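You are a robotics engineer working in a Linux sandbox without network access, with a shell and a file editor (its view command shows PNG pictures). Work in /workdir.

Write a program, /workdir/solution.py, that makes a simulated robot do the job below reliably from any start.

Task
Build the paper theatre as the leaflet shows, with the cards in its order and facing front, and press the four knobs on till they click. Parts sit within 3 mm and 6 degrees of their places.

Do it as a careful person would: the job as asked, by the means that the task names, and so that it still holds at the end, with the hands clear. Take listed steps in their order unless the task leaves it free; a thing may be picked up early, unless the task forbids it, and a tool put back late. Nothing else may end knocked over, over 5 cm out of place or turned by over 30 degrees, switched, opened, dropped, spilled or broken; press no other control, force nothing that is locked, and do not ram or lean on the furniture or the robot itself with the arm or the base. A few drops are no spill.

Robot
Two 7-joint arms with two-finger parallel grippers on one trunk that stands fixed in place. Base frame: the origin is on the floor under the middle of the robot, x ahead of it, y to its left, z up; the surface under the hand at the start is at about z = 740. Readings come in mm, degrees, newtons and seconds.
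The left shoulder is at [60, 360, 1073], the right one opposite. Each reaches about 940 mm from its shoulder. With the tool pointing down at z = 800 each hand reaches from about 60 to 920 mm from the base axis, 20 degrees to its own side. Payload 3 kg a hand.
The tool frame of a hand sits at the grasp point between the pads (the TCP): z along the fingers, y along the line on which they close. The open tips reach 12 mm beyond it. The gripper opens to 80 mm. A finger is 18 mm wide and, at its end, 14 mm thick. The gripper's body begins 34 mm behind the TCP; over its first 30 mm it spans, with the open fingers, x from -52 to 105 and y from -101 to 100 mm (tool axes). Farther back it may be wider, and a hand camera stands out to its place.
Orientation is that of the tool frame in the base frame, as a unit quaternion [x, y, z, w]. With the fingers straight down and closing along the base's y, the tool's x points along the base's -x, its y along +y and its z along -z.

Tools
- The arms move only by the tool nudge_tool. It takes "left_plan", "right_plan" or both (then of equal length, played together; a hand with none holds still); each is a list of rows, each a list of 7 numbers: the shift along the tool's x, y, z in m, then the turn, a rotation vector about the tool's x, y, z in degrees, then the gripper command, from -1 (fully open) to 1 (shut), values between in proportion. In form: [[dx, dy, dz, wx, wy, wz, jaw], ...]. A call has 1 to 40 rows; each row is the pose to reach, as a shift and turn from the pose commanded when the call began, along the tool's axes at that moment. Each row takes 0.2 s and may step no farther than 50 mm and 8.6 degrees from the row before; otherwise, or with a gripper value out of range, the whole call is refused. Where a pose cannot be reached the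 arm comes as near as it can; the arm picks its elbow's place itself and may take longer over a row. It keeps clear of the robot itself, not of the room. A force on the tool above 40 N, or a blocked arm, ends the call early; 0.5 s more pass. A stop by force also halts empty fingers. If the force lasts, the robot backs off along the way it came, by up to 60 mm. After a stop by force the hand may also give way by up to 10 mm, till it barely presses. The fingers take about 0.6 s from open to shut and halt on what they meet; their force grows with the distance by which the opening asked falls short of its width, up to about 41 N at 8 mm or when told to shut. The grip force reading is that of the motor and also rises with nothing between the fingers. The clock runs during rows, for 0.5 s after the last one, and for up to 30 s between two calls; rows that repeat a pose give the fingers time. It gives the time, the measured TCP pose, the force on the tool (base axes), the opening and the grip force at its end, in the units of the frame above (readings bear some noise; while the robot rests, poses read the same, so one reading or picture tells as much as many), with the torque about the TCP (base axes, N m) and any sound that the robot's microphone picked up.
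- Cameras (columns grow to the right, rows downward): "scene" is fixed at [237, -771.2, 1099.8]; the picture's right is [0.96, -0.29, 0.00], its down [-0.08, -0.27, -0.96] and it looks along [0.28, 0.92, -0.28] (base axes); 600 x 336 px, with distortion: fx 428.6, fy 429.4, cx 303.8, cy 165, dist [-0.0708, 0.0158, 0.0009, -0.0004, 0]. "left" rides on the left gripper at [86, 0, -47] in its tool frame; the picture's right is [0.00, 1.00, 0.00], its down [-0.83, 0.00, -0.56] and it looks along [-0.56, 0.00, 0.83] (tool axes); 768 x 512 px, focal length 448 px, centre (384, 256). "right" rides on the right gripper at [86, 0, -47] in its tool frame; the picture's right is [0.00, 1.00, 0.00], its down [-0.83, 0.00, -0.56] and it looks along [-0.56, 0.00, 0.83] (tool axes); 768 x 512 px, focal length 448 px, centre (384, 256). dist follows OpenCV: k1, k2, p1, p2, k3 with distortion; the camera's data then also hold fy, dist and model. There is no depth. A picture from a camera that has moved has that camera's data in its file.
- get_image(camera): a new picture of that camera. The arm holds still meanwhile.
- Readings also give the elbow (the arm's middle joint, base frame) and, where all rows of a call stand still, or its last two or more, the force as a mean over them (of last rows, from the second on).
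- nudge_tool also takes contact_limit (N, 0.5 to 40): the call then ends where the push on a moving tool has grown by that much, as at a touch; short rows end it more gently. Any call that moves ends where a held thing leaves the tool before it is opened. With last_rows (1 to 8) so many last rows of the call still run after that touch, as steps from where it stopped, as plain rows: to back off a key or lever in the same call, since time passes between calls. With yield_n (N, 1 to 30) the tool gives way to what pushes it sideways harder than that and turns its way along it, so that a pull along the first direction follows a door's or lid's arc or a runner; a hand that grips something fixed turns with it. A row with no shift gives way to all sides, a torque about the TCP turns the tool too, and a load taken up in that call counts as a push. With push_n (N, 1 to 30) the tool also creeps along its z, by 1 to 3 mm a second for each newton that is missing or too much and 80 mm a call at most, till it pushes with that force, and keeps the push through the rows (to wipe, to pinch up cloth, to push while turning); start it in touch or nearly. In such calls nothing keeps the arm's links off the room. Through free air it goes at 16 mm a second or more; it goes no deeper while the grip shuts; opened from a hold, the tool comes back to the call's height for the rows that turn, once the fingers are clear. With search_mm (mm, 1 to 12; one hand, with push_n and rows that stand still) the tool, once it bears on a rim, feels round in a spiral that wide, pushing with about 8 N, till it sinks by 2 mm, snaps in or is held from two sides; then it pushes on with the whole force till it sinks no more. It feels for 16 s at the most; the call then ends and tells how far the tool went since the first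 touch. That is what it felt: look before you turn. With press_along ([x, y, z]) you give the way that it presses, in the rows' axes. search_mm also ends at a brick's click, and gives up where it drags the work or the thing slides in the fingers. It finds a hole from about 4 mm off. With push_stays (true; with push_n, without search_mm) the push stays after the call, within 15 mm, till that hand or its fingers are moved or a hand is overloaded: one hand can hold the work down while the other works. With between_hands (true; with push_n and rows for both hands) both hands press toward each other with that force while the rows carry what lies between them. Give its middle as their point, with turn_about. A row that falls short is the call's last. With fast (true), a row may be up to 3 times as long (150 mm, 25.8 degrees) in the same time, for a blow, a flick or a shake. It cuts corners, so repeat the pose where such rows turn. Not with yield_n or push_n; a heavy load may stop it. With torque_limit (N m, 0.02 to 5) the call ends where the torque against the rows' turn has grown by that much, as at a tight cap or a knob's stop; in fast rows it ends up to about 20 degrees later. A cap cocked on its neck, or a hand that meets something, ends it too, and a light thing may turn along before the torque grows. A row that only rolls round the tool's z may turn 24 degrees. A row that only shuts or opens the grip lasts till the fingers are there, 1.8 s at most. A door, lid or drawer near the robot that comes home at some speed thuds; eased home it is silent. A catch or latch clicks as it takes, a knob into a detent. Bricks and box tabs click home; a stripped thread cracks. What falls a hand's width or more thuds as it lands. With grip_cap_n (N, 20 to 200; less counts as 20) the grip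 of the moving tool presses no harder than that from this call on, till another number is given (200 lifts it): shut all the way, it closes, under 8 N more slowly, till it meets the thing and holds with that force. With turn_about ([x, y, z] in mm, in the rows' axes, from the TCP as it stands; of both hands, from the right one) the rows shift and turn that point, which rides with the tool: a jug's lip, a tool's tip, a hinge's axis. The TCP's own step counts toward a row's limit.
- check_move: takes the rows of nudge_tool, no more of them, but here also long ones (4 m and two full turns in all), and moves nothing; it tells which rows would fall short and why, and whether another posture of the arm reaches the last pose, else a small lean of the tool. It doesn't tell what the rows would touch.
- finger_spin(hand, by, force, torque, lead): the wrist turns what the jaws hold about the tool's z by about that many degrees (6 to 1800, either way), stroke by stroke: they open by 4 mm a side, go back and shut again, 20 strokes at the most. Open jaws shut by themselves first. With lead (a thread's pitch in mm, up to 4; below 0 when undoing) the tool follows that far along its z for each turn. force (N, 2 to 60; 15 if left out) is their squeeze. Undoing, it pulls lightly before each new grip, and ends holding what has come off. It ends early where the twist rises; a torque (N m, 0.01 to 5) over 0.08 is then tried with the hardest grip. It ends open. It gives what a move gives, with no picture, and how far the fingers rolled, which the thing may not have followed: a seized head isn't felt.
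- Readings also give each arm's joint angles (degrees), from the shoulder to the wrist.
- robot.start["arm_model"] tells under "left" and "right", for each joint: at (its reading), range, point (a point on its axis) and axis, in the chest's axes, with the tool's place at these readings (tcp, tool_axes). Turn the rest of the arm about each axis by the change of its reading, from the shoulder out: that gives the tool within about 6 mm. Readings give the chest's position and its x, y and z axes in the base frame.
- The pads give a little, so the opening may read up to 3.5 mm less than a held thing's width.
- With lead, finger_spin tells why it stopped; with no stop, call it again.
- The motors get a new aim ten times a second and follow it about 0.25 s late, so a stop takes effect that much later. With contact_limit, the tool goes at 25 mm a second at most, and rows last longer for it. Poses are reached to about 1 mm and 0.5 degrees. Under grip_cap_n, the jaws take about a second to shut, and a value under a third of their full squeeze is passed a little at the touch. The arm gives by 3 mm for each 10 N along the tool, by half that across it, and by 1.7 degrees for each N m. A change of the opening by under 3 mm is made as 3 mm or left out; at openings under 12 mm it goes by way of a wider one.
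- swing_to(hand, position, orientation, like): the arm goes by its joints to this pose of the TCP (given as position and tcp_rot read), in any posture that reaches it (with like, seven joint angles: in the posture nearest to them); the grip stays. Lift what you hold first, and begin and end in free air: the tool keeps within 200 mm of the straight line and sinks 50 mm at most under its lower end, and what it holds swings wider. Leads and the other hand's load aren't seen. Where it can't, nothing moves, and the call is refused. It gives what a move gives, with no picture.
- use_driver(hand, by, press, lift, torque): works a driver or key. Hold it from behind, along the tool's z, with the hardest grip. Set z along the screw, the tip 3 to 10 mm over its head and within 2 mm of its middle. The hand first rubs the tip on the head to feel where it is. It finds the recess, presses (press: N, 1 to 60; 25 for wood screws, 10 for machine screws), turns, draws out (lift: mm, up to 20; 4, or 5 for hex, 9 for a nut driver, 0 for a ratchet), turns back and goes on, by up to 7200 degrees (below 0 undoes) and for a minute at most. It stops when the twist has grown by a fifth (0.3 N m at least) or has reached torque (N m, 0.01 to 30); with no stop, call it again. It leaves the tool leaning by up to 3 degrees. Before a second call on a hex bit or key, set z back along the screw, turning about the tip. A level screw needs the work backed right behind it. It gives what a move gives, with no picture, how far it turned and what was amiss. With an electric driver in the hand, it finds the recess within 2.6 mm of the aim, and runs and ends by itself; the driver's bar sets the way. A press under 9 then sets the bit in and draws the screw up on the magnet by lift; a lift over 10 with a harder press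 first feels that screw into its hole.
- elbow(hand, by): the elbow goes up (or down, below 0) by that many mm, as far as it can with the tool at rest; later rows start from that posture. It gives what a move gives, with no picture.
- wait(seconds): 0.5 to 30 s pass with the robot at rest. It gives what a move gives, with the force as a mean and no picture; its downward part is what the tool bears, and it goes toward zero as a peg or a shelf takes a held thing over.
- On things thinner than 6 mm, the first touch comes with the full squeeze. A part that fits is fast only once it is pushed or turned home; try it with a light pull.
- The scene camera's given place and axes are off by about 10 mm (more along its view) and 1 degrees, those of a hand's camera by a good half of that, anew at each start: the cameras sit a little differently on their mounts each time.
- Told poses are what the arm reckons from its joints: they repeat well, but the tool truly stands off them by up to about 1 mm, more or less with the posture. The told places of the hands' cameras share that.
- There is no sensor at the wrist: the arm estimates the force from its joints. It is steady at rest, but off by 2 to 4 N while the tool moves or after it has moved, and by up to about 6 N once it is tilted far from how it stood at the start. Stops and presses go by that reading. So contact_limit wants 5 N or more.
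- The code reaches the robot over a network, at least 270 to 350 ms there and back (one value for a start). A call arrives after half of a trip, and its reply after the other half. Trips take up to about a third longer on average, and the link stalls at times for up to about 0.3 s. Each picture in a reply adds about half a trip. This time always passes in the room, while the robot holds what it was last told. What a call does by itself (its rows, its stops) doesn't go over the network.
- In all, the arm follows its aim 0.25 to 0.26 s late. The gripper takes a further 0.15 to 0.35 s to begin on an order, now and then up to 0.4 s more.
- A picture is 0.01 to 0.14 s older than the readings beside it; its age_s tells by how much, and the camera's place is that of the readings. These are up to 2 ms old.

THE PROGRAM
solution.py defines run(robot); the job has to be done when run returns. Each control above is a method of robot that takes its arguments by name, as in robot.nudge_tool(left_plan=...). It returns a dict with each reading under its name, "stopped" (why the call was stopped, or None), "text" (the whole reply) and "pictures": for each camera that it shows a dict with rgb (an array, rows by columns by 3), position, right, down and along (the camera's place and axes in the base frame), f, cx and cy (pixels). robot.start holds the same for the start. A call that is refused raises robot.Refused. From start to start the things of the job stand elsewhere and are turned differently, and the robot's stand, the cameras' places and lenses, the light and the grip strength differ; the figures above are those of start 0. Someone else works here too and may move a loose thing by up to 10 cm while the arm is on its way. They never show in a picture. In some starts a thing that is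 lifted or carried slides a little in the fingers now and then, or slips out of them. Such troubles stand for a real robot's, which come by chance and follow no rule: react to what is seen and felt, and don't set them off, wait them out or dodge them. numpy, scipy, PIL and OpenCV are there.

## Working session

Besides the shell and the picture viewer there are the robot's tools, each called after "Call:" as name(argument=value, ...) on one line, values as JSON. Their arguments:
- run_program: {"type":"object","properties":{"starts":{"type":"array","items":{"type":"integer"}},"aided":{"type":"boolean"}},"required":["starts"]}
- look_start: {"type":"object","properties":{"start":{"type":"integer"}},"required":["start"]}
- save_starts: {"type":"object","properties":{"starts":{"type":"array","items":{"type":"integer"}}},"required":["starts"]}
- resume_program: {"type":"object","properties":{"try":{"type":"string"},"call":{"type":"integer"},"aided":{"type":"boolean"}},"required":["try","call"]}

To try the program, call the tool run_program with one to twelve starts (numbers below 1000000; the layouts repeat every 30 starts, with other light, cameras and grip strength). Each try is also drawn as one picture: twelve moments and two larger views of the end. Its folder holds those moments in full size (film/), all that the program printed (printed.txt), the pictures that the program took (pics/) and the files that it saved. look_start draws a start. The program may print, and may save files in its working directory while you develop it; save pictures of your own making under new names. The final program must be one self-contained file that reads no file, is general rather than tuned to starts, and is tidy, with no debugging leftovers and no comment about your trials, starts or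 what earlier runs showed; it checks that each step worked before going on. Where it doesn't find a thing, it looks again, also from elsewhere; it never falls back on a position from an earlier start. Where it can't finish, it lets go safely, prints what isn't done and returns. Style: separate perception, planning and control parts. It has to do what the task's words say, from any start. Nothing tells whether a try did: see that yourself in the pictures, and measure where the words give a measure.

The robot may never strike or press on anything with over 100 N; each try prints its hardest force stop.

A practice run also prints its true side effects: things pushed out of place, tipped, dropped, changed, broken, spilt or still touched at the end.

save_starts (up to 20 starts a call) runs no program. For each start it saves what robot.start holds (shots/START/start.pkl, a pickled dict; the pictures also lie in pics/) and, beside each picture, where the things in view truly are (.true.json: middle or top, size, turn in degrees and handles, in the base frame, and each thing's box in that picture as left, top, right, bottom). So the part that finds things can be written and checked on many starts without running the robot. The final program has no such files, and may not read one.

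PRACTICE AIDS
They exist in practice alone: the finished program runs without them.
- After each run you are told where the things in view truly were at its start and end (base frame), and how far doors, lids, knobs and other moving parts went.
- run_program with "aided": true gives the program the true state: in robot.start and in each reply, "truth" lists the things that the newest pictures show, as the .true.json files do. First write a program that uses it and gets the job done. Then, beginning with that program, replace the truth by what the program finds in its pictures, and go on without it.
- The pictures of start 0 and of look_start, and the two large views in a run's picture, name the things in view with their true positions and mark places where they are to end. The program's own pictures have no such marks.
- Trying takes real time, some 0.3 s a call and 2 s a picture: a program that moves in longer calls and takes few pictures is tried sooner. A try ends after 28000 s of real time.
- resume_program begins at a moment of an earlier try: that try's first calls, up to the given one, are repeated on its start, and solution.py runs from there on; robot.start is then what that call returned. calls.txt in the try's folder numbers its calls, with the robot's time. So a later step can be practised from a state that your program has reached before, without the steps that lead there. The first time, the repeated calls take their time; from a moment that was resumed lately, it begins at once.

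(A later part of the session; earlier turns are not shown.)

```bash
cd /workdir; ls; ls src dev | head -120; wc -l src/*; cat build.sh
```

```text
__pycache__
bak
build.sh
dev
pics
runs
shots
solution.py
src
start0
summ.py
dev:
base0.py
cal0.json
cases
crop.py
e.py
ev.sh
lg.sh
lib.py
m2.py
meas.py
mont.py
ov.py
plan_map.py
raw.py
replay.py
rr.py
rs.py
rs2.py
shapefit.py
show.py
st.py
sub.py
t1.py
t10.py
t11.py
t12.py
t13.py
t14.py
t15.py
t16.py
t17.py
t18.py
t19.py
t2.py
t20.py
t21.py
t22.py
t23.py
t24.py
t3.py
t30.py
t31.py
t32.py
t33.py
t34.py
t35.py
t36.py
t37.py
t38.py
t39.py
t4.py
t40.py
t41.py
t42.py
t43.py
t44.py
t45.py
t46.py
t47.py
t48.py
t49.py
t5.py
t50.py
t51.py
t52.py
t53.py
t6.py
t7.py
t8.py
t9.py
x_drag.py
x_drop.py
x_drop2.py
x_exp.py
x_lost.py
x_slip.py

src:
10_geometry.py
20_kit.py
30_perception.py
40_scene.py
45_search.py
50_planning.py
55_planner.py
56_room.py
57_regrasp.py
60_control.py
65_site.py
68_fitting.py
70_handler.py
75_rescue.py
80_job.py
90_dev.py
    96 src/10_geometry.py
   314 src/20_kit.py
   360 src/30_perception.py
   311 src/40_scene.py
   202 src/45_search.py
    77 src/50_planning.py
   126 src/55_planner.py
   108 src/56_room.py
   311 src/57_regrasp.py
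   195 src/60_control.py
    89 src/65_site.py
   146 src/68_fitting.py
    95 src/70_handler.py
   161 src/75_rescue.py
    79 src/80_job.py
    55 src/90_dev.py
  2725 total
#!/bin/bash
# ./build.sh | ./build.sh final | ./build.sh resume RUN CALL
cd /workdir
if [ "$1" = final ]; then cat src/[1-8]*.py | grep -v '# DEV$' > solution.py; else cat src/[1-9]*.py > solution.py; fi
if [ "$1" = resume ]; then python3 -c "
print('Site.survey = lambda s: _restore(type(\"B\", (), dict(site=s, scene=s.scene)), _pickle.loads(%r))' % open('runs/$2/state_$3.pkl','rb').read())" >> solution.py; fi
[ -n "$EXTRA" ] && cat $EXTRA >> solution.py
python3 -m py_compile solution.py
```

```bash
cd /workdir; cat src/10_geometry.py src/20_kit.py
```

```text
"""Builds the paper theatre with two arms and their hand cameras.

The file has five parts: the kit (shapes and places), perception, planning, control and the job itself.
Lengths are in mm, angles in degrees, and a pose is a 4 x 4 matrix.
"""
import collections
import contextlib
import functools
import itertools
import operator

import cv2
import numpy as np
from scipy.linalg import block_diag
from scipy.optimize import least_squares, linear_sum_assignment, linprog
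from scipy.spatial import ConvexHull, KDTree
from scipy.spatial.transform import Rotation

# ======================================================================================================================
# Poses
# ======================================================================================================================


def pose(shift=(0, 0, 0), turn=(0, 0, 0)):
    """The pose with this origin and this rotation vector."""
    matrix = np.eye(4)
    matrix[:3, :3] = cv2.Rodrigues(np.radians(np.asarray(turn, float)))[0]
    matrix[:3, 3] = shift
    return matrix


def upright(x, y, z, yaw=0.0):
    return pose((x, y, z), (0, 0, yaw))


def raised(matrix, height):
    return pose((0, 0, height)) @ matrix


def inverse(matrix):
    result = np.eye(4)
    result[:3, :3] = matrix[:3, :3].T
    result[:3, 3] = -matrix[:3, :3].T @ matrix[:3, 3]
    return result


def apply(matrix, points):
    return np.asarray(points, float) @ matrix[:3, :3].T + matrix[:3, 3]


def about(point, turn):
    """The pose that turns things about a point."""
    return pose(point, turn) @ pose(np.negative(point))


def offset(first, second):
    """Shift and rotation vector that lead from the first pose to the second, in the axes of the first."""
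    step = inverse(first) @ second
    return np.concatenate([step[:3, 3], Rotation.from_matrix(step[:3, :3]).as_rotvec(degrees=True)])


def between(first, second, share):
    step = share * offset(first, second)
    return first @ pose(step[:3], step[3:])


def distinct(poses, count, gap):
    """The first few of the poses that differ from one another by more than the gap."""
    chosen = []
    for matrix in poses:
        if len(chosen) < count and all(length(offset(other, matrix)) > gap for other in chosen):
            chosen.append(matrix)
    return chosen


def yaw_of(matrix):
    return float(np.degrees(np.arctan2(matrix[1, 0], matrix[0, 0])))


def levelled(matrix, height):
    return upright(*matrix[:2, 3], height, yaw_of(matrix))


def wrap(angle):
    return (angle + 180) % 360 - 180


def length(vector):
    return np.linalg.norm(vector, axis=-1)


def unit(vector):
    vector = np.asarray(vector, float)
    return vector / np.maximum(length(vector), 1e-12)[..., None]


# ======================================================================================================================
# The kit: shapes of the parts and their places
# ======================================================================================================================

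TABLE = 740.0
SIGNS = (-1, 1)
FLAT, SMALL = ("figure", "wall", "card"), ("figure", "knob")
OPEN = 80.0                         # the widest opening of the fingers
TIP = 12.0                          # how far the fingers reach beyond the tool's origin
FLOOR = 18.0                        # top of the stage's plate
TAB = 8.0                           # how deep a figure sits in the plate
FOOT = 10.0                         # how deep a wall sits in it
WALL_LEAN = 2.8                     # a wall that nothing holds leans this far towards its ribs
WALL_TOP = FLOOR - FOOT + 112.0
ROOF_TOP = WALL_TOP + 8.0
POST_TOP = 138.0
BOX_MIDDLE = 16.0                   # walls, cards and roof lie this far behind the middle of the plate
POSTS = [(77.7 * i, BOX_MIDDLE + 42.0 * j) for j in (1, -1) for i in SIGNS]
GROOVES = [45.0 - 15.0 * i for i in range(7)]
SLOTS = [(-52.0, -62.0), (0.0, -62.0), (52.0, -62.0)]
WALL_X = 70.5

# As the leaflet shows them: the figures from left to right and the cards from back to front, with their colours.
FIGURE_COLOURS = {"tree": [(35, 90, 45), (35, 90, 45), (60, 125, 55)],
                  "house": [(170, 135, 35), (170, 135, 35), (150, 50, 30)],
                  "boat": [(35, 50, 115), (200, 190, 175), (200, 190, 175)]}
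CARD_COLOURS = {"sky": (240, 150, 40), "cloud": (225, 220, 210), "mountain": (125, 85, 170), "hill": (70, 120, 190),
                "lake": (55, 160, 160), "meadow": (115, 170, 55), "curtain": (200, 60, 55)}
# Where these colours are: rows of points (distances from the middle, height) and the depth of the face.
PAINT = {"figure": (FIGURE_COLOURS, [((5, 7, 9), 13), ((2, 3, 4), 23), ((2, 3), 31)], 2.2),
         "card": (CARD_COLOURS, [((10, 20, 30, 40, 50, 60), 95)], 1.4)}
LIGHT_WOOD, DARK_WOOD, LOW_SKY, GREY = (213, 163, 102), (131, 95, 72), (225, 170, 55), 185
# The colours of all things, each at its height on the thing.
COATS = dict(
    stage={0: LIGHT_WOOD}, wall={0: LIGHT_WOOD}, roof={4: LIGHT_WOOD, 13: (215, 75, 65)}, knob={0: (213, 163, 40)},
    **dict.fromkeys(("card rack", "wall stand", "knob strip", "figure stand"), {0: DARK_WOOD}),
    **{name: {0: colour} for name, colour in CARD_COLOURS.items()},
    **{name: dict(zip((13, 23, 31), colours)) for name, colours in FIGURE_COLOURS.items()})
# Most cards are frames. These are their narrow bars: the middle of a piece (x and z), and the way across it.
UPPER_BARS = [(x, 93, 0) for x in (-38, 0, 38)] + [(60.5 * side, 72, 90) for side in SIGNS]
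LOWER_BARS = [(x, 6, 0) for x in (-25, 0, 25)]
BARS = dict(dict.fromkeys(CARD_COLOURS, UPPER_BARS), sky=[], cloud=LOWER_BARS, curtain=LOWER_BARS)
BAR_WIDTH = 14.0
FIGURE_PROFILES = {"tree": [(11, 8), (11, 11), (15, 15.7), (0, 50)],
                   "house": [(14, 8), (14, 27), (16, 27), (0, 42)],
                   "boat": [(11, 8), (17, 17), (14, 17), (0, 46)]}


class Shape:
    """A rigid shape: the edges that show in pictures, the convex solids that hide things, and its colour from above."""

    def __init__(self, tone=None):
        self.edges = []             # start, end, direction of the darker side (zero where unknown)
        self.rods = []              # upright cylinders: x, y, radius, bottom, top
        self.caps = []              # rounded tops of rods on the z axis: flat radius, height of the rim, rounding
        self.solids = []            # half spaces: outward normals, distances
        self.corners = []
        self.patches = []           # points of the top face, which has the given tone
        self.tone = tone
        self.bevel = 0.0            # how far the edges may show off their lines

    def line(self, start, end, dark=(0, 0, 0)):
        self.edges.append((start, end, dark))

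    def ring(self, points, hole=False, trim=0.0):
        points = np.array(points, float)
        for start, end in zip(points, np.roll(points, -1, axis=0)):
            cut = trim * unit(end - start)
            self.line(start + cut, end - cut, hole * unit(points.mean(axis=0) - (start + end) / 2))

    def rectangle(self, x, y, z, half_x, half_y, **style):
        self.ring([(x + i * half_x, y + j * half_y, z) for i, j in ((-1, -1), (1, -1), (1, 1), (-1, 1))], **style)

    def circle(self, x, y, z, radius, **style):
        self.ring([(x + radius * np.cos(a), y + radius * np.sin(a), z) for a in np.arange(16) * np.pi / 8], **style)

    def solid(self, corners):
        planes = np.unique(ConvexHull(corners).equations.round(6), axis=0)
        self.solids.append((planes[:, :3], -planes[:, 3]))
        self.corners.extend(corners)

    def box(self, xs, ys, zs):
        self.solid(list(itertools.product(xs, ys, zs)))

    def rod(self, x, y, radius, bottom, top, rounding):
        self.rods.append((x, y, radius, bottom, top - rounding))
        levels = ((radius, bottom), (radius, top - rounding), (radius - rounding, top))
        self.solid([(x + r * np.cos(a), y + r * np.sin(a), z) for a in np.arange(8) * np.pi / 4 for r, z in levels])

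    def bounds(self):
        return np.min(self.corners, axis=0), np.max(self.corners, axis=0)

    def middle(self):
        return np.mean(self.bounds, axis=0)

    def contains(self, points):
        inside = np.all((points >= self.bounds[0]) & (points <= self.bounds[1]), axis=1)
        inside[inside] = np.any([np.all(points[inside] @ normals.T <= limits, axis=1) for normals, limits in self.solids], axis=0)
        return inside

    def hull(self):
        low, high = self.bounds
        return np.vstack([np.eye(3), -np.eye(3)]), np.concatenate([high, -low])

    def cloud(self):
        """Points along all edges and rods, for judging distances."""
        lines = [edge[:2] for edge in self.edges]
        lines += [((x + i * r, y + j * r, low), (x + i * r, y + j * r, high + 2))
                  for x, y, r, low, high in self.rods for i, j in ((1, 0), (-1, 0), (0, 1), (0, -1))]
        return np.vstack([self.corners] + [np.linspace(a, b, 2 + int(length(np.subtract(b, a)) / 4))
                                           for a, b in lines])


def slab_shape(half_x, half_y, height, tone="dark"):
    shape = Shape(tone)
    shape.bevel = 0.55
    shape.rectangle(0, 0, height, half_x, half_y, trim=3.0)
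    shape.box((-half_x, half_x), (-half_y, half_y), (0, height))
    shape.patches = [(x, y, height) for x in np.linspace(5 - half_x, half_x - 5, 2 + int(half_x / 14))
                     for y in np.linspace(5 - half_y, half_y - 5, 2 + int(half_y / 14))]
    return shape


def stage_shape():
    """The front of the stage is towards its -y."""
    shape = slab_shape(90, 80, FLOOR, "light")
    for x, y in SLOTS:
        shape.rectangle(x, y, FLOOR, 8.2, 2.15, hole=True)
    for side in SIGNS:
        shape.rectangle(side * WALL_X, BOX_MIDDLE, FLOOR, 4.15, 54.25, hole=True)
    for x, y in POSTS:
        shape.rod(x, y, 2.45, FLOOR, POST_TOP, 1.5)
    return shape


def post_tip_shape(height):
    shape = Shape()
    shape.rod(0, 0, 2.45, 0, height, 1.5)
    return shape


def flat_shape(half_outline, thickness):
    """Flat parts stand on their origin, with x along the foot and y through the faces."""
    shape = Shape()
    outline = half_outline + [(-x, z) for x, z in half_outline[::-1] if x]
    faces = (-thickness / 2, thickness / 2)
    for y in faces:
        shape.ring([(x, y, z) for x, z in outline])
    for x, z in outline:
        shape.line(*[(x, y, z) for y in faces])
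    for low, high in zip(half_outline, half_outline[1:]):
        if high[1] > low[1]:
            shape.solid([(i * x, y, z) for x, z in (low, high) for i in SIGNS for y in faces])
    return shape


def figure_shape(profile):
    return flat_shape([(6.8, 0), (8, 1.2), (8, TAB)] + profile, 4.1)


def card_shape():
    return flat_shape([(62.5, 0), (65.5, 5), (65.5, 100)], 2.4)


def picture_shape(name):
    """The picture on a card: the outline of its window on both faces, or the sun on the front of the sky."""
    def wave(height, swing, crest, period):
        return [(x, height + swing * np.cos(2 * np.pi * (x - crest) / period)) for x in np.linspace(-54.3, 54.3, 29)]

    lintel, sill = [(54.3, 88), (-54.3, 88)], [(-54.3, 12), (54.3, 12)]
    arch = [(54.3, 48.7), (50, 66), (40, 78.7), (21.7, 85.7)]
    outlines = {"sky": [(9 + 12.7 * np.cos(a), 67.7 + 12.7 * np.sin(a)) for a in np.arange(16) * np.pi / 8],
                "cloud": sill + [(54.3, 72.5), (48, 71.5), (39.5, 76.5), (35, 76.5), (28.7, 79.5), (26, 88), (-13, 88),
                                 (-16.3, 80.5), (-23, 79), (-26.3, 74), (-34, 71), (-39.6, 72), (-48, 68), (-54.3, 70.4)],
                "mountain": lintel + [(-54.3, 48.7), (-35.2, 66), (-9.8, 46.3), (5.8, 56), (29, 44.2), (54.3, 61.8)],
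                "hill": lintel + wave(40.5, 5, -6.7, 80),
                "lake": lintel + wave(30, 1.3, -6.7, 15.4),
                "meadow": lintel + wave(22, -5.3, -5, 107),
                "curtain": sill + arch + [(0, 88)] + [(-x, z) for x, z in arch[::-1]]}
    shape = Shape()
    shape.solids = card_shape().solids
    for y in (-1.2,) if name == "sky" else (-1.2, 1.2):
        shape.ring([(x, y, z) for x, z in outlines[name]])
    return shape


def wall_shape():
    """The ribs are on the -y side, and they taper at the top."""
    shape = flat_shape([(52, 0), (54, 2), (54, 112)], 8)
    borders = [54.0] + [groove + i * 1.4 for groove in GROOVES for i in (1, -1)] + [-54.0]
    for high, low in zip(borders[::2], borders[1::2]):
        profile = [(low, FOOT), (low, 108), (low + 1.4, 112), (high - 1.4, 112), (high, 108), (high, FOOT)]
        shape.ring([(x, -9, z) for x, z in profile])
        for x, z in profile:
            if z != 108:
                shape.line((x, -9, z), (x, -4, z))
        shape.solid([(x, y, z) for x, z in profile for y in (-9, -3.5)])
    return shape


def roof_shape():
    shape = Shape("light")
    shape.rectangle(0, 0, 8, 90, 60, trim=3.0)
    shape.box((-90, 90), (-13, 13), (0, 8))
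    for side in SIGNS:
        shape.rectangle(0, side * 32, 8, 58, 19)
        shape.box((side * 58, side * 90), (-60, 60), (0, 8))
        shape.box((-90, 90), (side * 51, side * 60), (0, 8))
        shape.patches += [(side * x, y, 8) for x in (64, 85) for y in range(-54, 55, 18)]
        shape.patches += [(x, side * 55.5, 8) for x in range(-45, 46, 18)]
    for x, y in POSTS:
        shape.circle(x, y - BOX_MIDDLE, 8, 3.0, hole=True)
    crest = [(-45, 8), (-45, 18), (-20, 36), (0, 40), (20, 36), (45, 18), (45, 8)]
    for y in (-7, 7):
        shape.ring([(x, y, z) for x, z in crest])
    for x in (-45, 45):
        shape.line((x, -7, 8), (x, 7, 8))
    shape.solid([(x, y, z) for x, z in crest for y in (-7, 7)])
    return shape


def knob_shape():
    shape = Shape()
    shape.rod(0, 0, 8.5, 0, 18, 4)
    shape.caps.append((3, 12.5, 5.5))
    shape.circle(0, 0, 0, 8.55)
    return shape


def leaflet_shape():
    """The leaflet leans back from its lower edge, which runs along x. Only its bulk matters, so it is drawn wide."""
    shape = Shape()
    for z in range(0, 270, 12):
        shape.line((-320, 0.57 * z, z), (320, 0.57 * z, z))
    shape.solid([(x, y, z) for x in (-320, 320) for y, z in ((0, 0), (150, 0), (150, 264))])
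    return shape


def hand_boxes(opening):
    """The hand in its tool frame, as ranges of x, y and z: body, plug box, camera, its bracket, wrist and fingers."""
    boxes = [((-21, 21), (-102, 101), (-112, -34)), ((-53, -21), (-18, 18), (-82, -41)),
             ((72, 106), (-17, 17), (-78, -40)), ((21, 80), (-8, 8), (-95, -60)), ((-32, 32), (-40, 40), (-112, -64)),
             ((-46, 46), (-46, 46), (-260, -96))]
    for side in SIGNS:
        for half_x, inner, outer, zs in ((9.2, 0, 14.5, (-6, TIP)), (10, 6, 20, (-15, -6)), (11, 10, 27, (-34, -15))):
            boxes.append(((-half_x, half_x), sorted(side * (opening / 2 + y) for y in (inner, outer)), zs))
    return np.array(boxes, float)


@functools.cache
def hand_corners(opening):
    return np.array([list(itertools.product(*box)) for box in hand_boxes(opening)])


@functools.cache
def hand_cloud(opening):
    """Points all over the hand, and a little beyond it."""
    grids = [itertools.product(*[np.linspace(low - 2, high + 2, 2 + int((high - low) / 14)) for low, high in box])
             for box in hand_boxes(opening)]
    return np.array(list(itertools.chain(*grids)))


class Thing:
    """A shape at a pose. The pose is kept relative to whatever carries the thing: a stand, the stage or a hand."""

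    def __init__(self, kind, shape, local=None, parent=None, name=None):
        self.kind, self.name, self.shape, self.parent = kind, name or kind, shape, parent
        self.local = self.seat = np.eye(4) if local is None else local
        self.home = parent

    @property
    def pose(self):
        return self.local if self.parent is None else self.parent.pose @ self.local

    def carries(self, thing):
        return thing is not None and (thing is self or self.carries(thing.parent))

    def footprint(self, place, margin):
        """The corners of what the thing would cover of the table at a place."""
        low, high = self.shape.bounds
        (x0, y0, _), (x1, y1, _) = low - margin, high + margin
        return apply(place, [(x0, y0, 0), (x1, y0, 0), (x1, y1, 0), (x0, y1, 0)])[:, :2].astype(np.float32)

    def attach(self, parent):
        """Lets another carrier take the thing along, from where it is."""
        self.local = self.pose if parent is None else inverse(parent.pose) @ self.pose
        self.parent = parent


# The stands: half length, half width and height; half the size of a slot; the parts in a new kit, and their places.
Stand = collections.namedtuple("Stand", "size slot part shape places")
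STANDS = {"card rack": Stand((75, 144.9, 16.8), (66.75, 1.4), "card", card_shape(),
                             [(0, 42 * i, 5) for i in range(-3, 4)]),
          "wall stand": Stand((75, 62.5, 14.6), (4.2, 54.8), "wall", wall_shape(),
                              [(40 * i, 0, 5, -90 * i) for i in SIGNS]),
          "knob strip": Stand((89.8, 15.8, 9.2), None, "knob", knob_shape(),
                              [(45 * i - 67.5, 0, 10) for i in range(4)]),
          "figure stand": Stand((80.1, 20, 13.7), (8.75, 2.15), "figure", figure_shape(FIGURE_PROFILES["boat"]),
                                [(55 * i, 0, 6) for i in (-1, 0, 1)])}


def stocked(kind):
    """A thing that stands on the table, followed by the parts that it holds in a new kit."""
    if kind not in STANDS:
        return [Thing(kind, stage_shape() if kind == "stage" else roof_shape())]
    size, _, part, shape, places = STANDS[kind]
    stand = Thing(kind, slab_shape(*size))
    return [stand] + [Thing(part, shape, upright(*place), stand) for place in places]
```

```bash
cd /workdir; cat src/56_room.py src/57_regrasp.py
```

```text
Slide = collections.namedtuple("Slide", "cost side part grasp way")
FRICTION_RADIUS = 105.0             # of the stage on the table: it tells how the stage turns when a post is pulled


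def span_of(part, grasp):
    span = np.ptp(np.array(part.shape.corners) @ grasp[:3, 1])
    return BAR_WIDTH if part.kind == "card" and span > OPEN else min(span, OPEN)


def stance(part, grasp):
    """How a part that is held by this grasp can be put on a level floor.

    A flat part goes down as it hangs in an upright hand, and any other as nearly upright as the hand allows.
    """
    hand = apply(grasp, hand_corners(round(span_of(part, grasp) + 12)))
    tilts = [] if part.kind in FLAT else sorted(range(-180, 180, 3), key=abs)
    for place in [pose(turn=tilt * grasp[:3, 1]) for tilt in tilts] + [DOWN @ inverse(grasp)]:
        place = raised(place, -apply(place, part.shape.corners)[:, 2].min())
        heights = apply(place, hand)[..., 2]
        if heights[:-6].min() > 7 and heights[-6:].min() > -1:
            break
    return place


def free_spots(scene, reach, part, grasp):
    """Different poses on the table, the best first, in which a part that is held by this grasp can be set down."""
    standing, obstacles = stance(part, grasp), scene.obstacles(part)
    margin = part.shape.bounds[1][2] + 25           # should it topple, it stays on the table
    xs, ys = (np.arange(low + margin, high - margin, 20) for low, high in zip(*scene.field))
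    spots = np.array([upright(x, y, TABLE, yaw) for x in xs for y in ys for yaw in range(0, 360, 45)])
    costs = reach_cost(reach, spots @ standing @ grasp)
    for height, room in ((0, 60), (40, 125)):
        costs += room / KDTree(obstacles[obstacles[:, 2] >= TABLE + height, :2]).query(spots[:, :2, 3])[0].clip(1, room)
    options = ((cost + access_cost(scene, reach, spot @ standing @ grasp, span_of(part, grasp) + 12, obstacles), spot @ standing)
               for cost, spot in zip(np.sort(costs), spots[np.argsort(costs)]) if scene.has_room(part, spot))
    return distinct([place for _, place in sorted(itertools.islice(options, 300), key=operator.itemgetter(0))], 3, 60)


def slides(scene, base):
    """Ways along which a thing can be slid over the table: its poses, and what it may be held by for that."""
    shares = np.linspace(0, 1, 6)
    pulls = [distance * upright(0, 0, 0, bearing)[:3, 0] for distance in (22, 43, 70, 100) for bearing in range(0, 360, 30)]
    kinds = ("wall", "roof") if base.kind == "stage" else ("wall", "card", "figure")
    handles = [part for part in scene.parts_of(base) if part.kind in kinds]
    for pull, turn in itertools.product([np.zeros(3)] + pulls, (0, -14, 14, -26, 26)) if handles else []:
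        yield [pose(share * pull) @ base.pose @ upright(0, 0, 0, share * turn) for share in shares], handles
    for (x, y), pull in itertools.product(POSTS, pulls) if base.kind == "stage" else []:
        way = [base.pose]
        for share in np.diff(shares):
            post = apply(way[-1], (x, y, 0))
            lever = post - way[-1][:3, 3]
            turn = np.degrees(np.cross(lever, share * pull)[2] / (lever @ lever + FRICTION_RADIUS ** 2))
            way.append(pose(post + share * pull, (0, 0, turn)) @ pose(-post) @ way[-1])
        yield way, [Thing("post", post_tip_shape(depth), upright(x, y, POST_TOP - depth), base) for depth in (18, 3)]


def slide_cost(scene, base, way):
    """What speaks against sliding a thing along a way: things in the way, and ending far from where it stood."""
    if not all(scene.has_room(base, place) for place in way[2:]):
        return np.inf
    moved, away = (length(offset(start, way[-1]).reshape(2, 3)) / (45, 27) for start in (way[0], base.seat))
    return 0.6 + 0.15 * moved.sum() + (away.max() > 1) * (0.5 if base.kind == "stage" else 5)


def outlook(scene, reaches, steps):
    """How hard these steps will be, by reach alone."""
    costs = [min(costs.min() for _, _, costs in transfers(scene, reaches, *job)) for step in steps for job in step]
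    return 0.25 * np.minimum(costs, 3 + np.array(costs) / 20).sum()


def best_handle(scene, reaches, way, handles):
    """The easiest way to hold a thing while it slides along a way."""
    best = Slide(IMPOSSIBLE, None, None, None, way)
    for part, (side, reach) in itertools.product(handles, reaches.items()):
        costs, hands = grasps(part.kind)
        opening, base = HANDLING[part.kind].opening, part.parent
        for cost, grasp in zip(costs + reach_cost(reach, np.array(way)[:, None] @ part.local @ hands).max(axis=0), hands):
            if cost < best.cost:
                cost += room_cost(part.pose @ grasp, opening, scene.obstacles(part))
                cost += room_cost(way[-1] @ part.local @ grasp, opening, scene.obstacles(base, *scene.parts_of(base)))
            if cost < best.cost - 0.05:
                best = Slide(cost, side, part, grasp, way)
    return best


def plan_slide(scene, reaches, steps, transfer):
    """A slide of the stage or of a stand that makes an awkward transfer easier, or None."""
    options = []
    for base in filter(None, (scene["stage"], transfer.part.parent)):
        for way, handles in list(slides(scene, base)):
            cost = slide_cost(scene, base, way)
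            if cost < np.inf:
                with scene.supposing(base, way[-1]):
                    cost += outlook(scene, reaches, steps)
                    least = min(costs.min() for job in steps[0] for _, _, costs in transfers(scene, reaches, *job))
                options.append((cost + least, cost, base, way, handles))
    best, lowest = None, transfer.cost + outlook(scene, reaches, steps)
    for bound, cost, base, way, handles in sorted(options, key=lambda option: option[0]):
        if bound >= lowest:
            break
        with scene.supposing(base, way[-1]):
            cost += plan_transfer(scene, reaches, steps[0]).cost
        slide = best_handle(scene, reaches, way, handles if cost < lowest else [])
        if slide.part is not None and cost + slide.cost / 2 < lowest:
            best, lowest = slide, cost + slide.cost / 2
    return best


# A way to take a loose part: the tool's pose in it while the fingers close, its pose once the part has turned into line
# with them, the opening at which they meet it, the one with which they come, and how far they have to work their way up.
Grip = collections.namedtuple("Grip", "cost approach grasp span opening climb", defaults=[0.0])
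Pickup = collections.namedtuple("Pickup", "side grip")
Goal = collections.namedtuple("Goal", "cost base seat")
Handover = collections.namedtuple("Handover", "cost grasp place")
Shove = collections.namedtuple("Shove", "cost side hand pull")
OTHER = {"left": "right", "right": "left"}
FEEL = 2.0                          # a loose part is taken this much deeper than planned, unless the fingers touch
MEETINGS = np.array([upright(500, 0, 130, yaw) @ pose(turn=(0, swing, 0)) for yaw in (0, -20, 20) for swing in range(0, 360, 30)])
by_cost = operator.attrgetter("cost")


def face_grips(part):
    """A flat part is taken by its faces, from any side. If the hand comes askew, the part turns into line later."""
    way, shape = HANDLING[part.kind], part.shape
    for bearing, shift in itertools.product(range(0, 360, 15), (0, -0.4, 0.4, -0.7, 0.7, -0.85, 0.85, -1, 1)):
        line = pose(shape.middle, (0, bearing, 0)) @ pose((shift * shape.bounds[1][0], 0, 0))
        points = apply(inverse(line), shape.cloud)
        if min(points[:, 0].max(), -points[:, 0].min()) < 3:
            continue
        rim = points[abs(points[:, 0]) < 7, 2].max()
        for flip, depth, skew in itertools.product((0, 180), (22, 12, 6), (0, -15, 15, -28, 28, -36, 36, -42, 42)):
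            edge, sink = line @ upright(0, 0, rim, flip) @ DOWN, pose((0, 0, depth - TIP))
            cost = shift ** 2 / 2 + 5 / depth + abs(np.sin(np.radians(2 * bearing))) / 2 + (skew / 35) ** 2
            span = (way.width + (depth + FEEL) * abs(np.sin(np.radians(skew)))) / np.cos(np.radians(skew))
            side = np.copysign(0.5, skew)
            approach = edge @ pose((0, -side * way.width, 0), (skew, 0, 0)) @ pose((0, side * span, 0)) @ sink
            yield from (Grip(cost + 8 / spare, approach, edge @ sink, span, span + spare) for spare in (17, 8))


def pinch_grips(part):
    """A figure is pinched by its edges, across or lengthwise, a card by one bar of its frame, and a knob across or by its ends."""
    lengthwise = [pose(part.shape.middle, (90 * sign, 0, 0)) for sign in SIGNS]
    if part.kind == "figure":
        frames = [upright(0, 0, z, 90 * sign) for z in (11, 17) for sign in SIGNS] + lengthwise
        turns, spots = range(0, 360, 10), [(0, 6), (0, 9), (0, 11.5)]
    elif part.kind == "card":
        frames = [pose((x, 0, z), (0, way, 0)) @ pose(turn=(90 * sign, 0, 0)) for x, z, way in BARS[part.name] for sign in SIGNS]
        turns, spots = (0, 180), [(0, 4), (0, 8), (0, 11.5)]
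    else:
        frames = [upright(0, 0, 10, yaw) for yaw in range(0, 360, 15)] + lengthwise
        turns, spots = range(0, 360, 10), [(x, z) for x in (0, -4.5, 4.5) for z in (7, 11)]
    for frame, turn, (x, z), spare in itertools.product(frames, turns, spots, (14, 6)):
        grasp = frame @ pose(turn=(0, turn, 0)) @ DOWN @ pose((-x, 0, -z))
        cost, span = (x / 5) ** 2 + (z / 12) ** 2 + 5 / spare + 3 * (part.kind == "card"), span_of(part, grasp)
        yield Grip(cost, grasp, grasp, span, span + spare)


def shared_grips(part, other):
    """A part may lean on the top of another one that stands in a slot. Then the fingers take both at first."""
    way, height, slot = HANDLING[part.kind], part.shape.bounds[1][2], other.parent.pose @ other.seat
    middle, depth, relative = way.point[1], height - way.point[2] + TIP, inverse(slot) @ part.pose
    (x, y, z), below = apply(relative, [(0, middle, height), (0, middle, height - depth - FEEL)])
    prop = apply(inverse(slot) @ other.pose, (0, middle, height))
    if abs(relative[0, 0]) > 0.97 and abs(y - prop[1]) < way.width + 8 and -30 < z - height < 11:
        junction = middle + np.copysign(way.width / 2, relative[1, 3])
        stood = upright(x, junction, z - height, 180 * (relative[0, 0] < 0)) @ pose((0, -middle, 0))
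        span = (way.width + 2 * max(abs(below[1] - junction), abs(prop[1] - junction))) / relative[2, 2]
        for cost, grasp in zip(*grasps(part.kind)):
            yield Grip(cost + 2, inverse(relative) @ stood @ grasp, raised(grasp, depth - 8), span, min(span + 8, OPEN),
                       height - z + depth + 2 + 9 * abs(grasp[2, 0]))


def loose_grips(scene, part):
    if part.kind == "roof":
        return [Grip(cost, grasp, grasp, *HANDLING["roof"][:2]) for cost, grasp in zip(*grasps("roof"))]
    grips = [*(face_grips(part) if part.kind != "knob" else ()), *(pinch_grips(part) if part.kind != "wall" else ())]
    return grips + [grip for other in scene.parts_of(part.home) if part.kind not in SMALL for grip in shared_grips(part, other)]


def floor_cost(scene, hand, opening):
    """What speaks against a low pose of the hand. Beside the kit, unknown things may lie on the table."""
    points = apply(hand, hand_corners(round(opening)))
    gaps = points[..., 2] - scene.floor(points.reshape(-1, 3)).reshape(-1, 8)
    body = points[:-6].reshape(-1, 3)
    astray = ~scene.on_field(body, 10) & (body[:, 2] < TABLE + 35) & (body[:, 0] > scene.field[0][0])
    return IMPOSSIBLE * (gaps[:-6].min() < 6 or gaps[-6:].min() < 0.5) + 1.5 * astray.any()


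def access_cost(scene, reach, hand, opening, obstacles):
    """What speaks against coming to a pose along the fingers, after coming down from above."""
    cost = floor_cost(scene, hand, opening)
    wrist = reach.wrist(hand)
    cost += IMPOSSIBLE * (min(wrist[2] - TABLE, length(obstacles - wrist).min()) < 85)
    for stop in [hand] + [raised(backed_off(hand), height) for height in (25, 50, 80)]:
        if cost < IMPOSSIBLE:
            cost += room_cost(stop, opening, obstacles)
    return cost


def backed_off(hand, distance=35):
    return hand @ pose((0, 0, -distance))


def free_seats(scene, part):
    """The empty seats for a part: on its stand, and on the stage if it is the part's turn."""
    seats = [(scene["stage"], seat) for name, seats in open_steps(scene)[0] if name == part.name for seat in seats]
    for place in STANDS[part.home.kind].places if part.home else ():
        if all(length(other.seat[:3, 3] - place[:3]) > 1 for other in scene.parts_of(part.home)):
            turns = range(0, 360, {"knob": 30, "wall": 360}.get(part.kind, 180))
            seats += [(part.home, upright(*place) @ upright(0, 0, 0, turn)) for turn in turns]
    return seats


def plan_goal(scene, reach, part, grasp, seats):
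    """The best of the seats for a part that is held by this grasp. The camera has to see below the part for that."""
    best, way = Goal(IMPOSSIBLE, None, None), HANDLING[part.kind]
    pitch = np.degrees(np.arctan2(grasp[2, 0], -grasp[2, 2]))
    by_faces = abs(grasp[1, 1]) > 0.9
    if grasp[2, 2] < -0.996 if part.kind == "knob" else by_faces and -32 < pitch < 47:
        obstacles = scene.obstacles(part)
        for base, seat in seats:
            hand = raised(base.pose @ seat @ grasp, way.release * (base.kind == "stage"))
            cost = reach_cost(reach, hand) + ((pitch / 25) ** 2 if base.kind == "stage" else 1 + (pitch / 45) ** 2)
            if cost < best.cost:
                cost += floor_cost(scene, hand, way.opening) + room_cost(hand, way.opening, obstacles)
                best = min(best, Goal(cost, base, seat), key=by_cost)
    return best


def meeting_places(scene, left, right):
    """Poses of a part above the table at which both hands may hold it with these grasps, each from its own side."""
    across = unit(right[:3, 2] - left[:3, 2])
    turn = Rotation.align_vectors([(0, 1, 0), (0, 0, -1)], [across, left[:3, 2] + right[:3, 2] - 0.01 * left[:3, 0]])[0]
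    centred = block_diag(turn.as_matrix(), 1) @ pose(-(left[:3, 3] + right[:3, 3]) / 2)
    return raised(MEETINGS @ centred, scene.headroom())


def plan_handover(scene, reaches, part, side, held, takings):
    """The best way for the other hand to take over a part, by one of these grasps with their costs."""
    best, opening = Handover(np.inf, None, None), HANDLING[part.kind].opening + 6
    for cost, grasp in takings[OTHER[side]]:
        if cost >= best.cost:
            continue
        pairs = itertools.permutations([(grasp, opening), (held, span_of(part, held))])
        crowd = [crowding(*first, apply(second[0], hand_cloud(round(second[1])))) for first, second in pairs]
        if max(crowd) < 1:
            hands = {side: held, OTHER[side]: grasp}
            places = meeting_places(scene, **hands)
            costs = sum(reach_cost(reaches[name], places @ hand) + (1 + (places @ hand)[:, 2, 2]) / 2 for name, hand in hands.items())
            if costs.min() < IMPOSSIBLE:
                best = min(best, Handover(cost + sum(crowd) + costs.min(), grasp, places[costs.argmin()]), key=by_cost)
    return best


def plan_takings(scene, reaches, part, seats):
    """For each hand, the grasps by which it may take over a flat part, with the costs of all that follows.

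    It brings the part to one of the seats, or else it holds it by another edge while the first hand takes it anew.
    """
    (half_width, _, height), takings, relays = part.shape.bounds[1], {}, {}
    backs = np.linspace(0, height - 24, 5) if part.kind == "figure" else (0,)
    proper = [(cost + back / 20, backed_off(grasp, back)) for cost, grasp in zip(*grasps(part.kind)) for back in backs]
    for side, reach in reaches.items():
        goals = [plan_goal(scene, reach, part, grasp, seats) for _, grasp in proper]
        takings[side] = [(2 + cost + goal.cost, grasp) for (cost, grasp), goal in zip(proper, goals) if goal.base]
    edges = [pose((x, part.shape.middle[1], z), (0, bearing, 0)) @ upright(0, 0, 0, flip) @ DOWN for flip in (0, 180)
             for x, z, bearing in ((half_width, 25, 90), (-half_width, 25, -90)) if part.kind != "figure"]
    for side in reaches:
        relays[side] = [(2 + plan_handover(scene, reaches, part, side, grasp, takings).cost, grasp) for grasp in edges]
    return {side: sorted(takings[side] + relays[side], key=operator.itemgetter(0)) for side in reaches}


def grip_cost(scene, reach, part, grip, obstacles):
    """What speaks against a grip, for want of room: the fingers have to get round the part, and round nothing else."""
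    hand = part.pose @ grip.approach
    cost = access_cost(scene, reach, hand, grip.opening, obstacles)
    if cost < IMPOSSIBLE and grip.climb:
        return cost
    if cost < IMPOSSIBLE:
        cost += room_cost(backed_off(hand, -FEEL), grip.span, obstacles)
    if cost < IMPOSSIBLE and max(crowding(hand, 0, obstacles), crowding(grip.approach, grip.opening, part.shape.cloud)) < 1:
        return cost
    return np.inf


def plan_pickup(scene, reaches, part):
    """The arm and the grip with which a loose part is best picked up, with a view to what follows. May be None."""
    def sequel(side, grasp):
        goal = plan_goal(scene, reaches[side], part, grasp, seats)
        cost = goal.cost if goal.base else np.inf
        if part.kind in FLAT and cost > 2.5:
            cost = min(cost, plan_handover(scene, reaches, part, side, grasp, takings()).cost)
        if part.kind == "knob":
            tilt = length(offset(pose(), stance(part, backed_off(grasp, -FEEL / 2)))[3:])
            cost = min(cost, 1.5 + (tilt / 22) ** 2, 5 + tilt / 60 + 6 * abs(grasp[2, 1]))
        return min(cost, 9) if part.kind == "figure" else cost      # small parts can be set down in a better way

    seats, obstacles, grips = free_seats(scene, part), scene.obstacles(part), loose_grips(scene, part)
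    takings = functools.cache(lambda: plan_takings(scene, reaches, part, seats))
    hands = part.pose @ np.array([grip.approach for grip in grips])
    costs = np.array([grip.cost for grip in grips]) + 2 * (1 + hands[:, 2, 2]) + IMPOSSIBLE * (hands[:, 2, 2] > -0.45)
    options = [(cost, side, index) for side, reach in reaches.items() for index, cost in enumerate(costs + reach_cost(reach, hands))]
    best, lowest, sequels = None, np.inf, {}
    for cost, side, index in sorted(option for option in options if option[0] < IMPOSSIBLE):
        grip = grips[index]
        key = side, grip.grasp.tobytes()
        if cost + sequels.get(key, 0) < lowest:
            cost += grip_cost(scene, reaches[side], part, grip, obstacles)
            if cost < lowest and key not in sequels:
                sequels[key] = sequel(side, grip.grasp)
            if cost + sequels.get(key, 0) < lowest:
                best, lowest = Pickup(side, grip), cost + sequels[key]
    log("   pickup", round(lowest, 2), best and (best[0], offset(DOWN, best[1].grasp), round(offset(best[1].grasp, best[1].approach)[3]), round(best[1].opening)))  # DEV
    return best


def bed(scene, part, place):
    """The plane on which a part comes to rest at a place, as a pose below its middle. It tips over the edges of slabs."""
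    points, middle = apply(place, part.shape.cloud), apply(place, part.shape.middle)
    levers = np.insert((points - middle)[:, :2], 2, 1, axis=1)
    slope_x, slope_y, height = linprog((0, 0, 1), -levers, -scene.floor(points), bounds=(None, None)).x
    return pose((*middle[:2], height), np.degrees(np.arctan((slope_y, -slope_x, 0))))


class Pulls:
    """Judges the ways to draw a loose part over the table, so that the fingers get room round it or under an edge."""

    def __init__(self, scene, reaches, part):
        self.scene, self.part, self.obstacles = scene, part, scene.obstacles(part)
        self.reach = min(reaches.values(), key=lambda reach: length(reach.shoulder - part.pose[:3, 3]))
        self.bedded = inverse(bed(scene, part, part.pose)) @ part.pose
        self.grips = loose_grips(scene, part)
        np.random.default_rng(0).shuffle(self.grips)
        self.hands = np.array([apply(grip.approach, hand_corners(round(grip.opening))) for grip in self.grips])

    def hindrance(self, pull):
        """How much is in the way. Beside the kit, unknown things may lie on the table."""
        points = apply(self.part.pose, self.part.shape.cloud)
        way = np.linspace(points, apply(self.result(pull), self.part.shape.cloud), 2 + int(length(pull) / 7))
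        way[..., 2] = way[..., 2].max(axis=0) + 2
        inside = sum(thing.shape.contains(apply(inverse(thing.pose), np.vstack(way))) for thing in self.scene.things)
        blocked = inside.reshape(len(way), -1).mean(axis=1)
        astray = sum(np.mean(self.scene.on_field(way[0], margin)) - np.mean(self.scene.on_field(way[-1], margin)) for margin in (-10, 20, 50))
        return 300 * (blocked - blocked[0]).clip(0).sum() + 5 * astray + length(pull) / 100

    def result(self, pull):
        return bed(self.scene, self.part, pose(pull) @ self.part.pose) @ self.bedded

    def openness(self, place):
        """How far low things and tall things are from a place."""
        points, total = apply(place, self.part.shape.corners), 0.0
        for height, rank, room in ((6, 1, 45), (6, 40, 70), (50, 1, 115)):
            cells = np.unique(np.round(self.obstacles[self.obstacles[:, 2] > points[:, 2].min() + height, :2] / 4), axis=0)
            total += np.sqrt(KDTree(4 * cells).query(points[:, :2], [rank])[0].clip(0, room)).mean()
        return total

    def chances(self, place):
        """How many of some random grips that clear the table would have room at a place, up to six."""
        heights = (self.hands @ place[2, :3]).min(axis=2) + place[2, 3] - TABLE
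        clear = np.flatnonzero((heights[:, :-6].min(axis=1) > 6) & (heights[:, -6:].min(axis=1) > 0.5))
        with self.scene.supposing(self.part, place):
            costs = (grip_cost(self.scene, self.reach, self.part, self.grips[index], self.obstacles) for index in clear[:80])
            return len(list(itertools.islice((cost for cost in costs if cost < 4), 6)))

    def ranked(self):
        """The pulls with their costs, the best first."""
        pulls = [distance * upright(0, 0, 0, bearing)[:3, 0] for distance in range(12, 110, 12) for bearing in range(0, 360, 15)]
        costs = np.array([self.hindrance(pull) for pull in pulls])
        for index in np.flatnonzero(costs < IMPOSSIBLE):
            place = self.result(pulls[index])
            costs[index] -= self.openness(place) + 2.5 * np.sqrt(self.chances(place))
        log("   pulls", [(pulls[i][:2].round().tolist(), self.chances(self.result(pulls[i]))) for i in np.argsort(costs)[:4]])  # DEV
        return [(costs[index] - costs.min(), pulls[index]) for index in np.argsort(costs)]


def pressings(part):
    """Poses in which the shut fingers bear on a loose part from above, each with its cost."""
    points, (_, y, z) = apply(part.pose, part.shape.cloud), part.shape.middle
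    spots = [(0, z)] + [(0, 4), (0, 1.6 * z), (-9, 14), (9, 14)] * (part.kind == "figure")
    spots = apply(part.pose, [(x, y, z) for x, z, *_ in BARS.get(part.name) or spots])
    for spot, yaw, roll, pitch in itertools.product(spots, range(0, 360, 20), (0, -14, 14), (0, -22, 22, 32, 42)):
        near = length((points - spot)[:, :2]) < 16
        touch = (*spot[:2], points[near, 2].max(initial=spot[2] + HANDLING[part.kind].width / 2))
        hand = upright(0, 0, 0, yaw) @ pose(turn=(roll, pitch, 0)) @ DOWN
        tips = apply(hand, hand_corners(0).reshape(-1, 3))
        cost = np.hypot(roll, pitch) / 30 + length(spot - spots[0]) / np.ptp(points, axis=0).max()
        yield cost, pose(touch - tips[tips[:, 2] < tips[:, 2].min() + 1].mean(axis=0)) @ hand


def plan_shove(scene, reaches, part):
    """How shut fingers can come down on a low, loose part, and draw it towards the open."""
    best, obstacles = Shove(IMPOSSIBLE, None, None, None), scene.obstacles(part)
    pulls = Pulls(scene, reaches, part).ranked() if np.ptp(apply(part.pose, part.shape.corners)[:, 2]) < 38 else []
    for (lean_cost, hand), (side, reach) in itertools.product(sorted(pressings(part), key=operator.itemgetter(0)), reaches.items()):
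        for pull_cost, pull in pulls if access_cost(scene, reach, hand, 0, obstacles) < best.cost else ():
            way = np.array([pose(share * pull) @ hand for share in np.linspace(1, 0, 2 + int(length(pull) / 12))])
            cost, squeeze = lean_cost + pull_cost + reach_cost(reach, way).max(), 0.0
            for stop in itertools.takewhile(lambda _: cost + squeeze < best.cost, way):
                squeeze = max(squeeze, access_cost(scene, reach, stop, 0, obstacles))
            best = min(best, Shove(cost + squeeze, side, hand, pull), key=by_cost)
    log("   shove", round(best.cost, 2), best.side, best.pull, best.side and best.hand[:3, 2])  # DEV
    return best


def plan_clearing(scene, reaches, part):
    """A slide that takes the stage or a stand away from a loose part beside it, or None."""
    def gap(base, place):
        return min(110, -cv2.pointPolygonTest(base.footprint(place, 0), apply(part.pose, part.shape.middle)[:2], True))

    options = [(slide_cost(scene, base, way) - (gap(base, way[-1]) - gap(base, way[0])) / 20, way, handles)
               for base in scene.bases() if 0 < gap(base, base.pose) < 70 for way, handles in slides(scene, base)]
    for cost, way, handles in sorted(options, key=operator.itemgetter(0)):
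        slide = best_handle(scene, reaches, way, handles if cost < 0 else [])
        if slide.part is not None:
            log("   clearing", round(cost, 2), slide.part.parent.name, offset(way[0], way[-1]))  # DEV
            return slide
    return None
```

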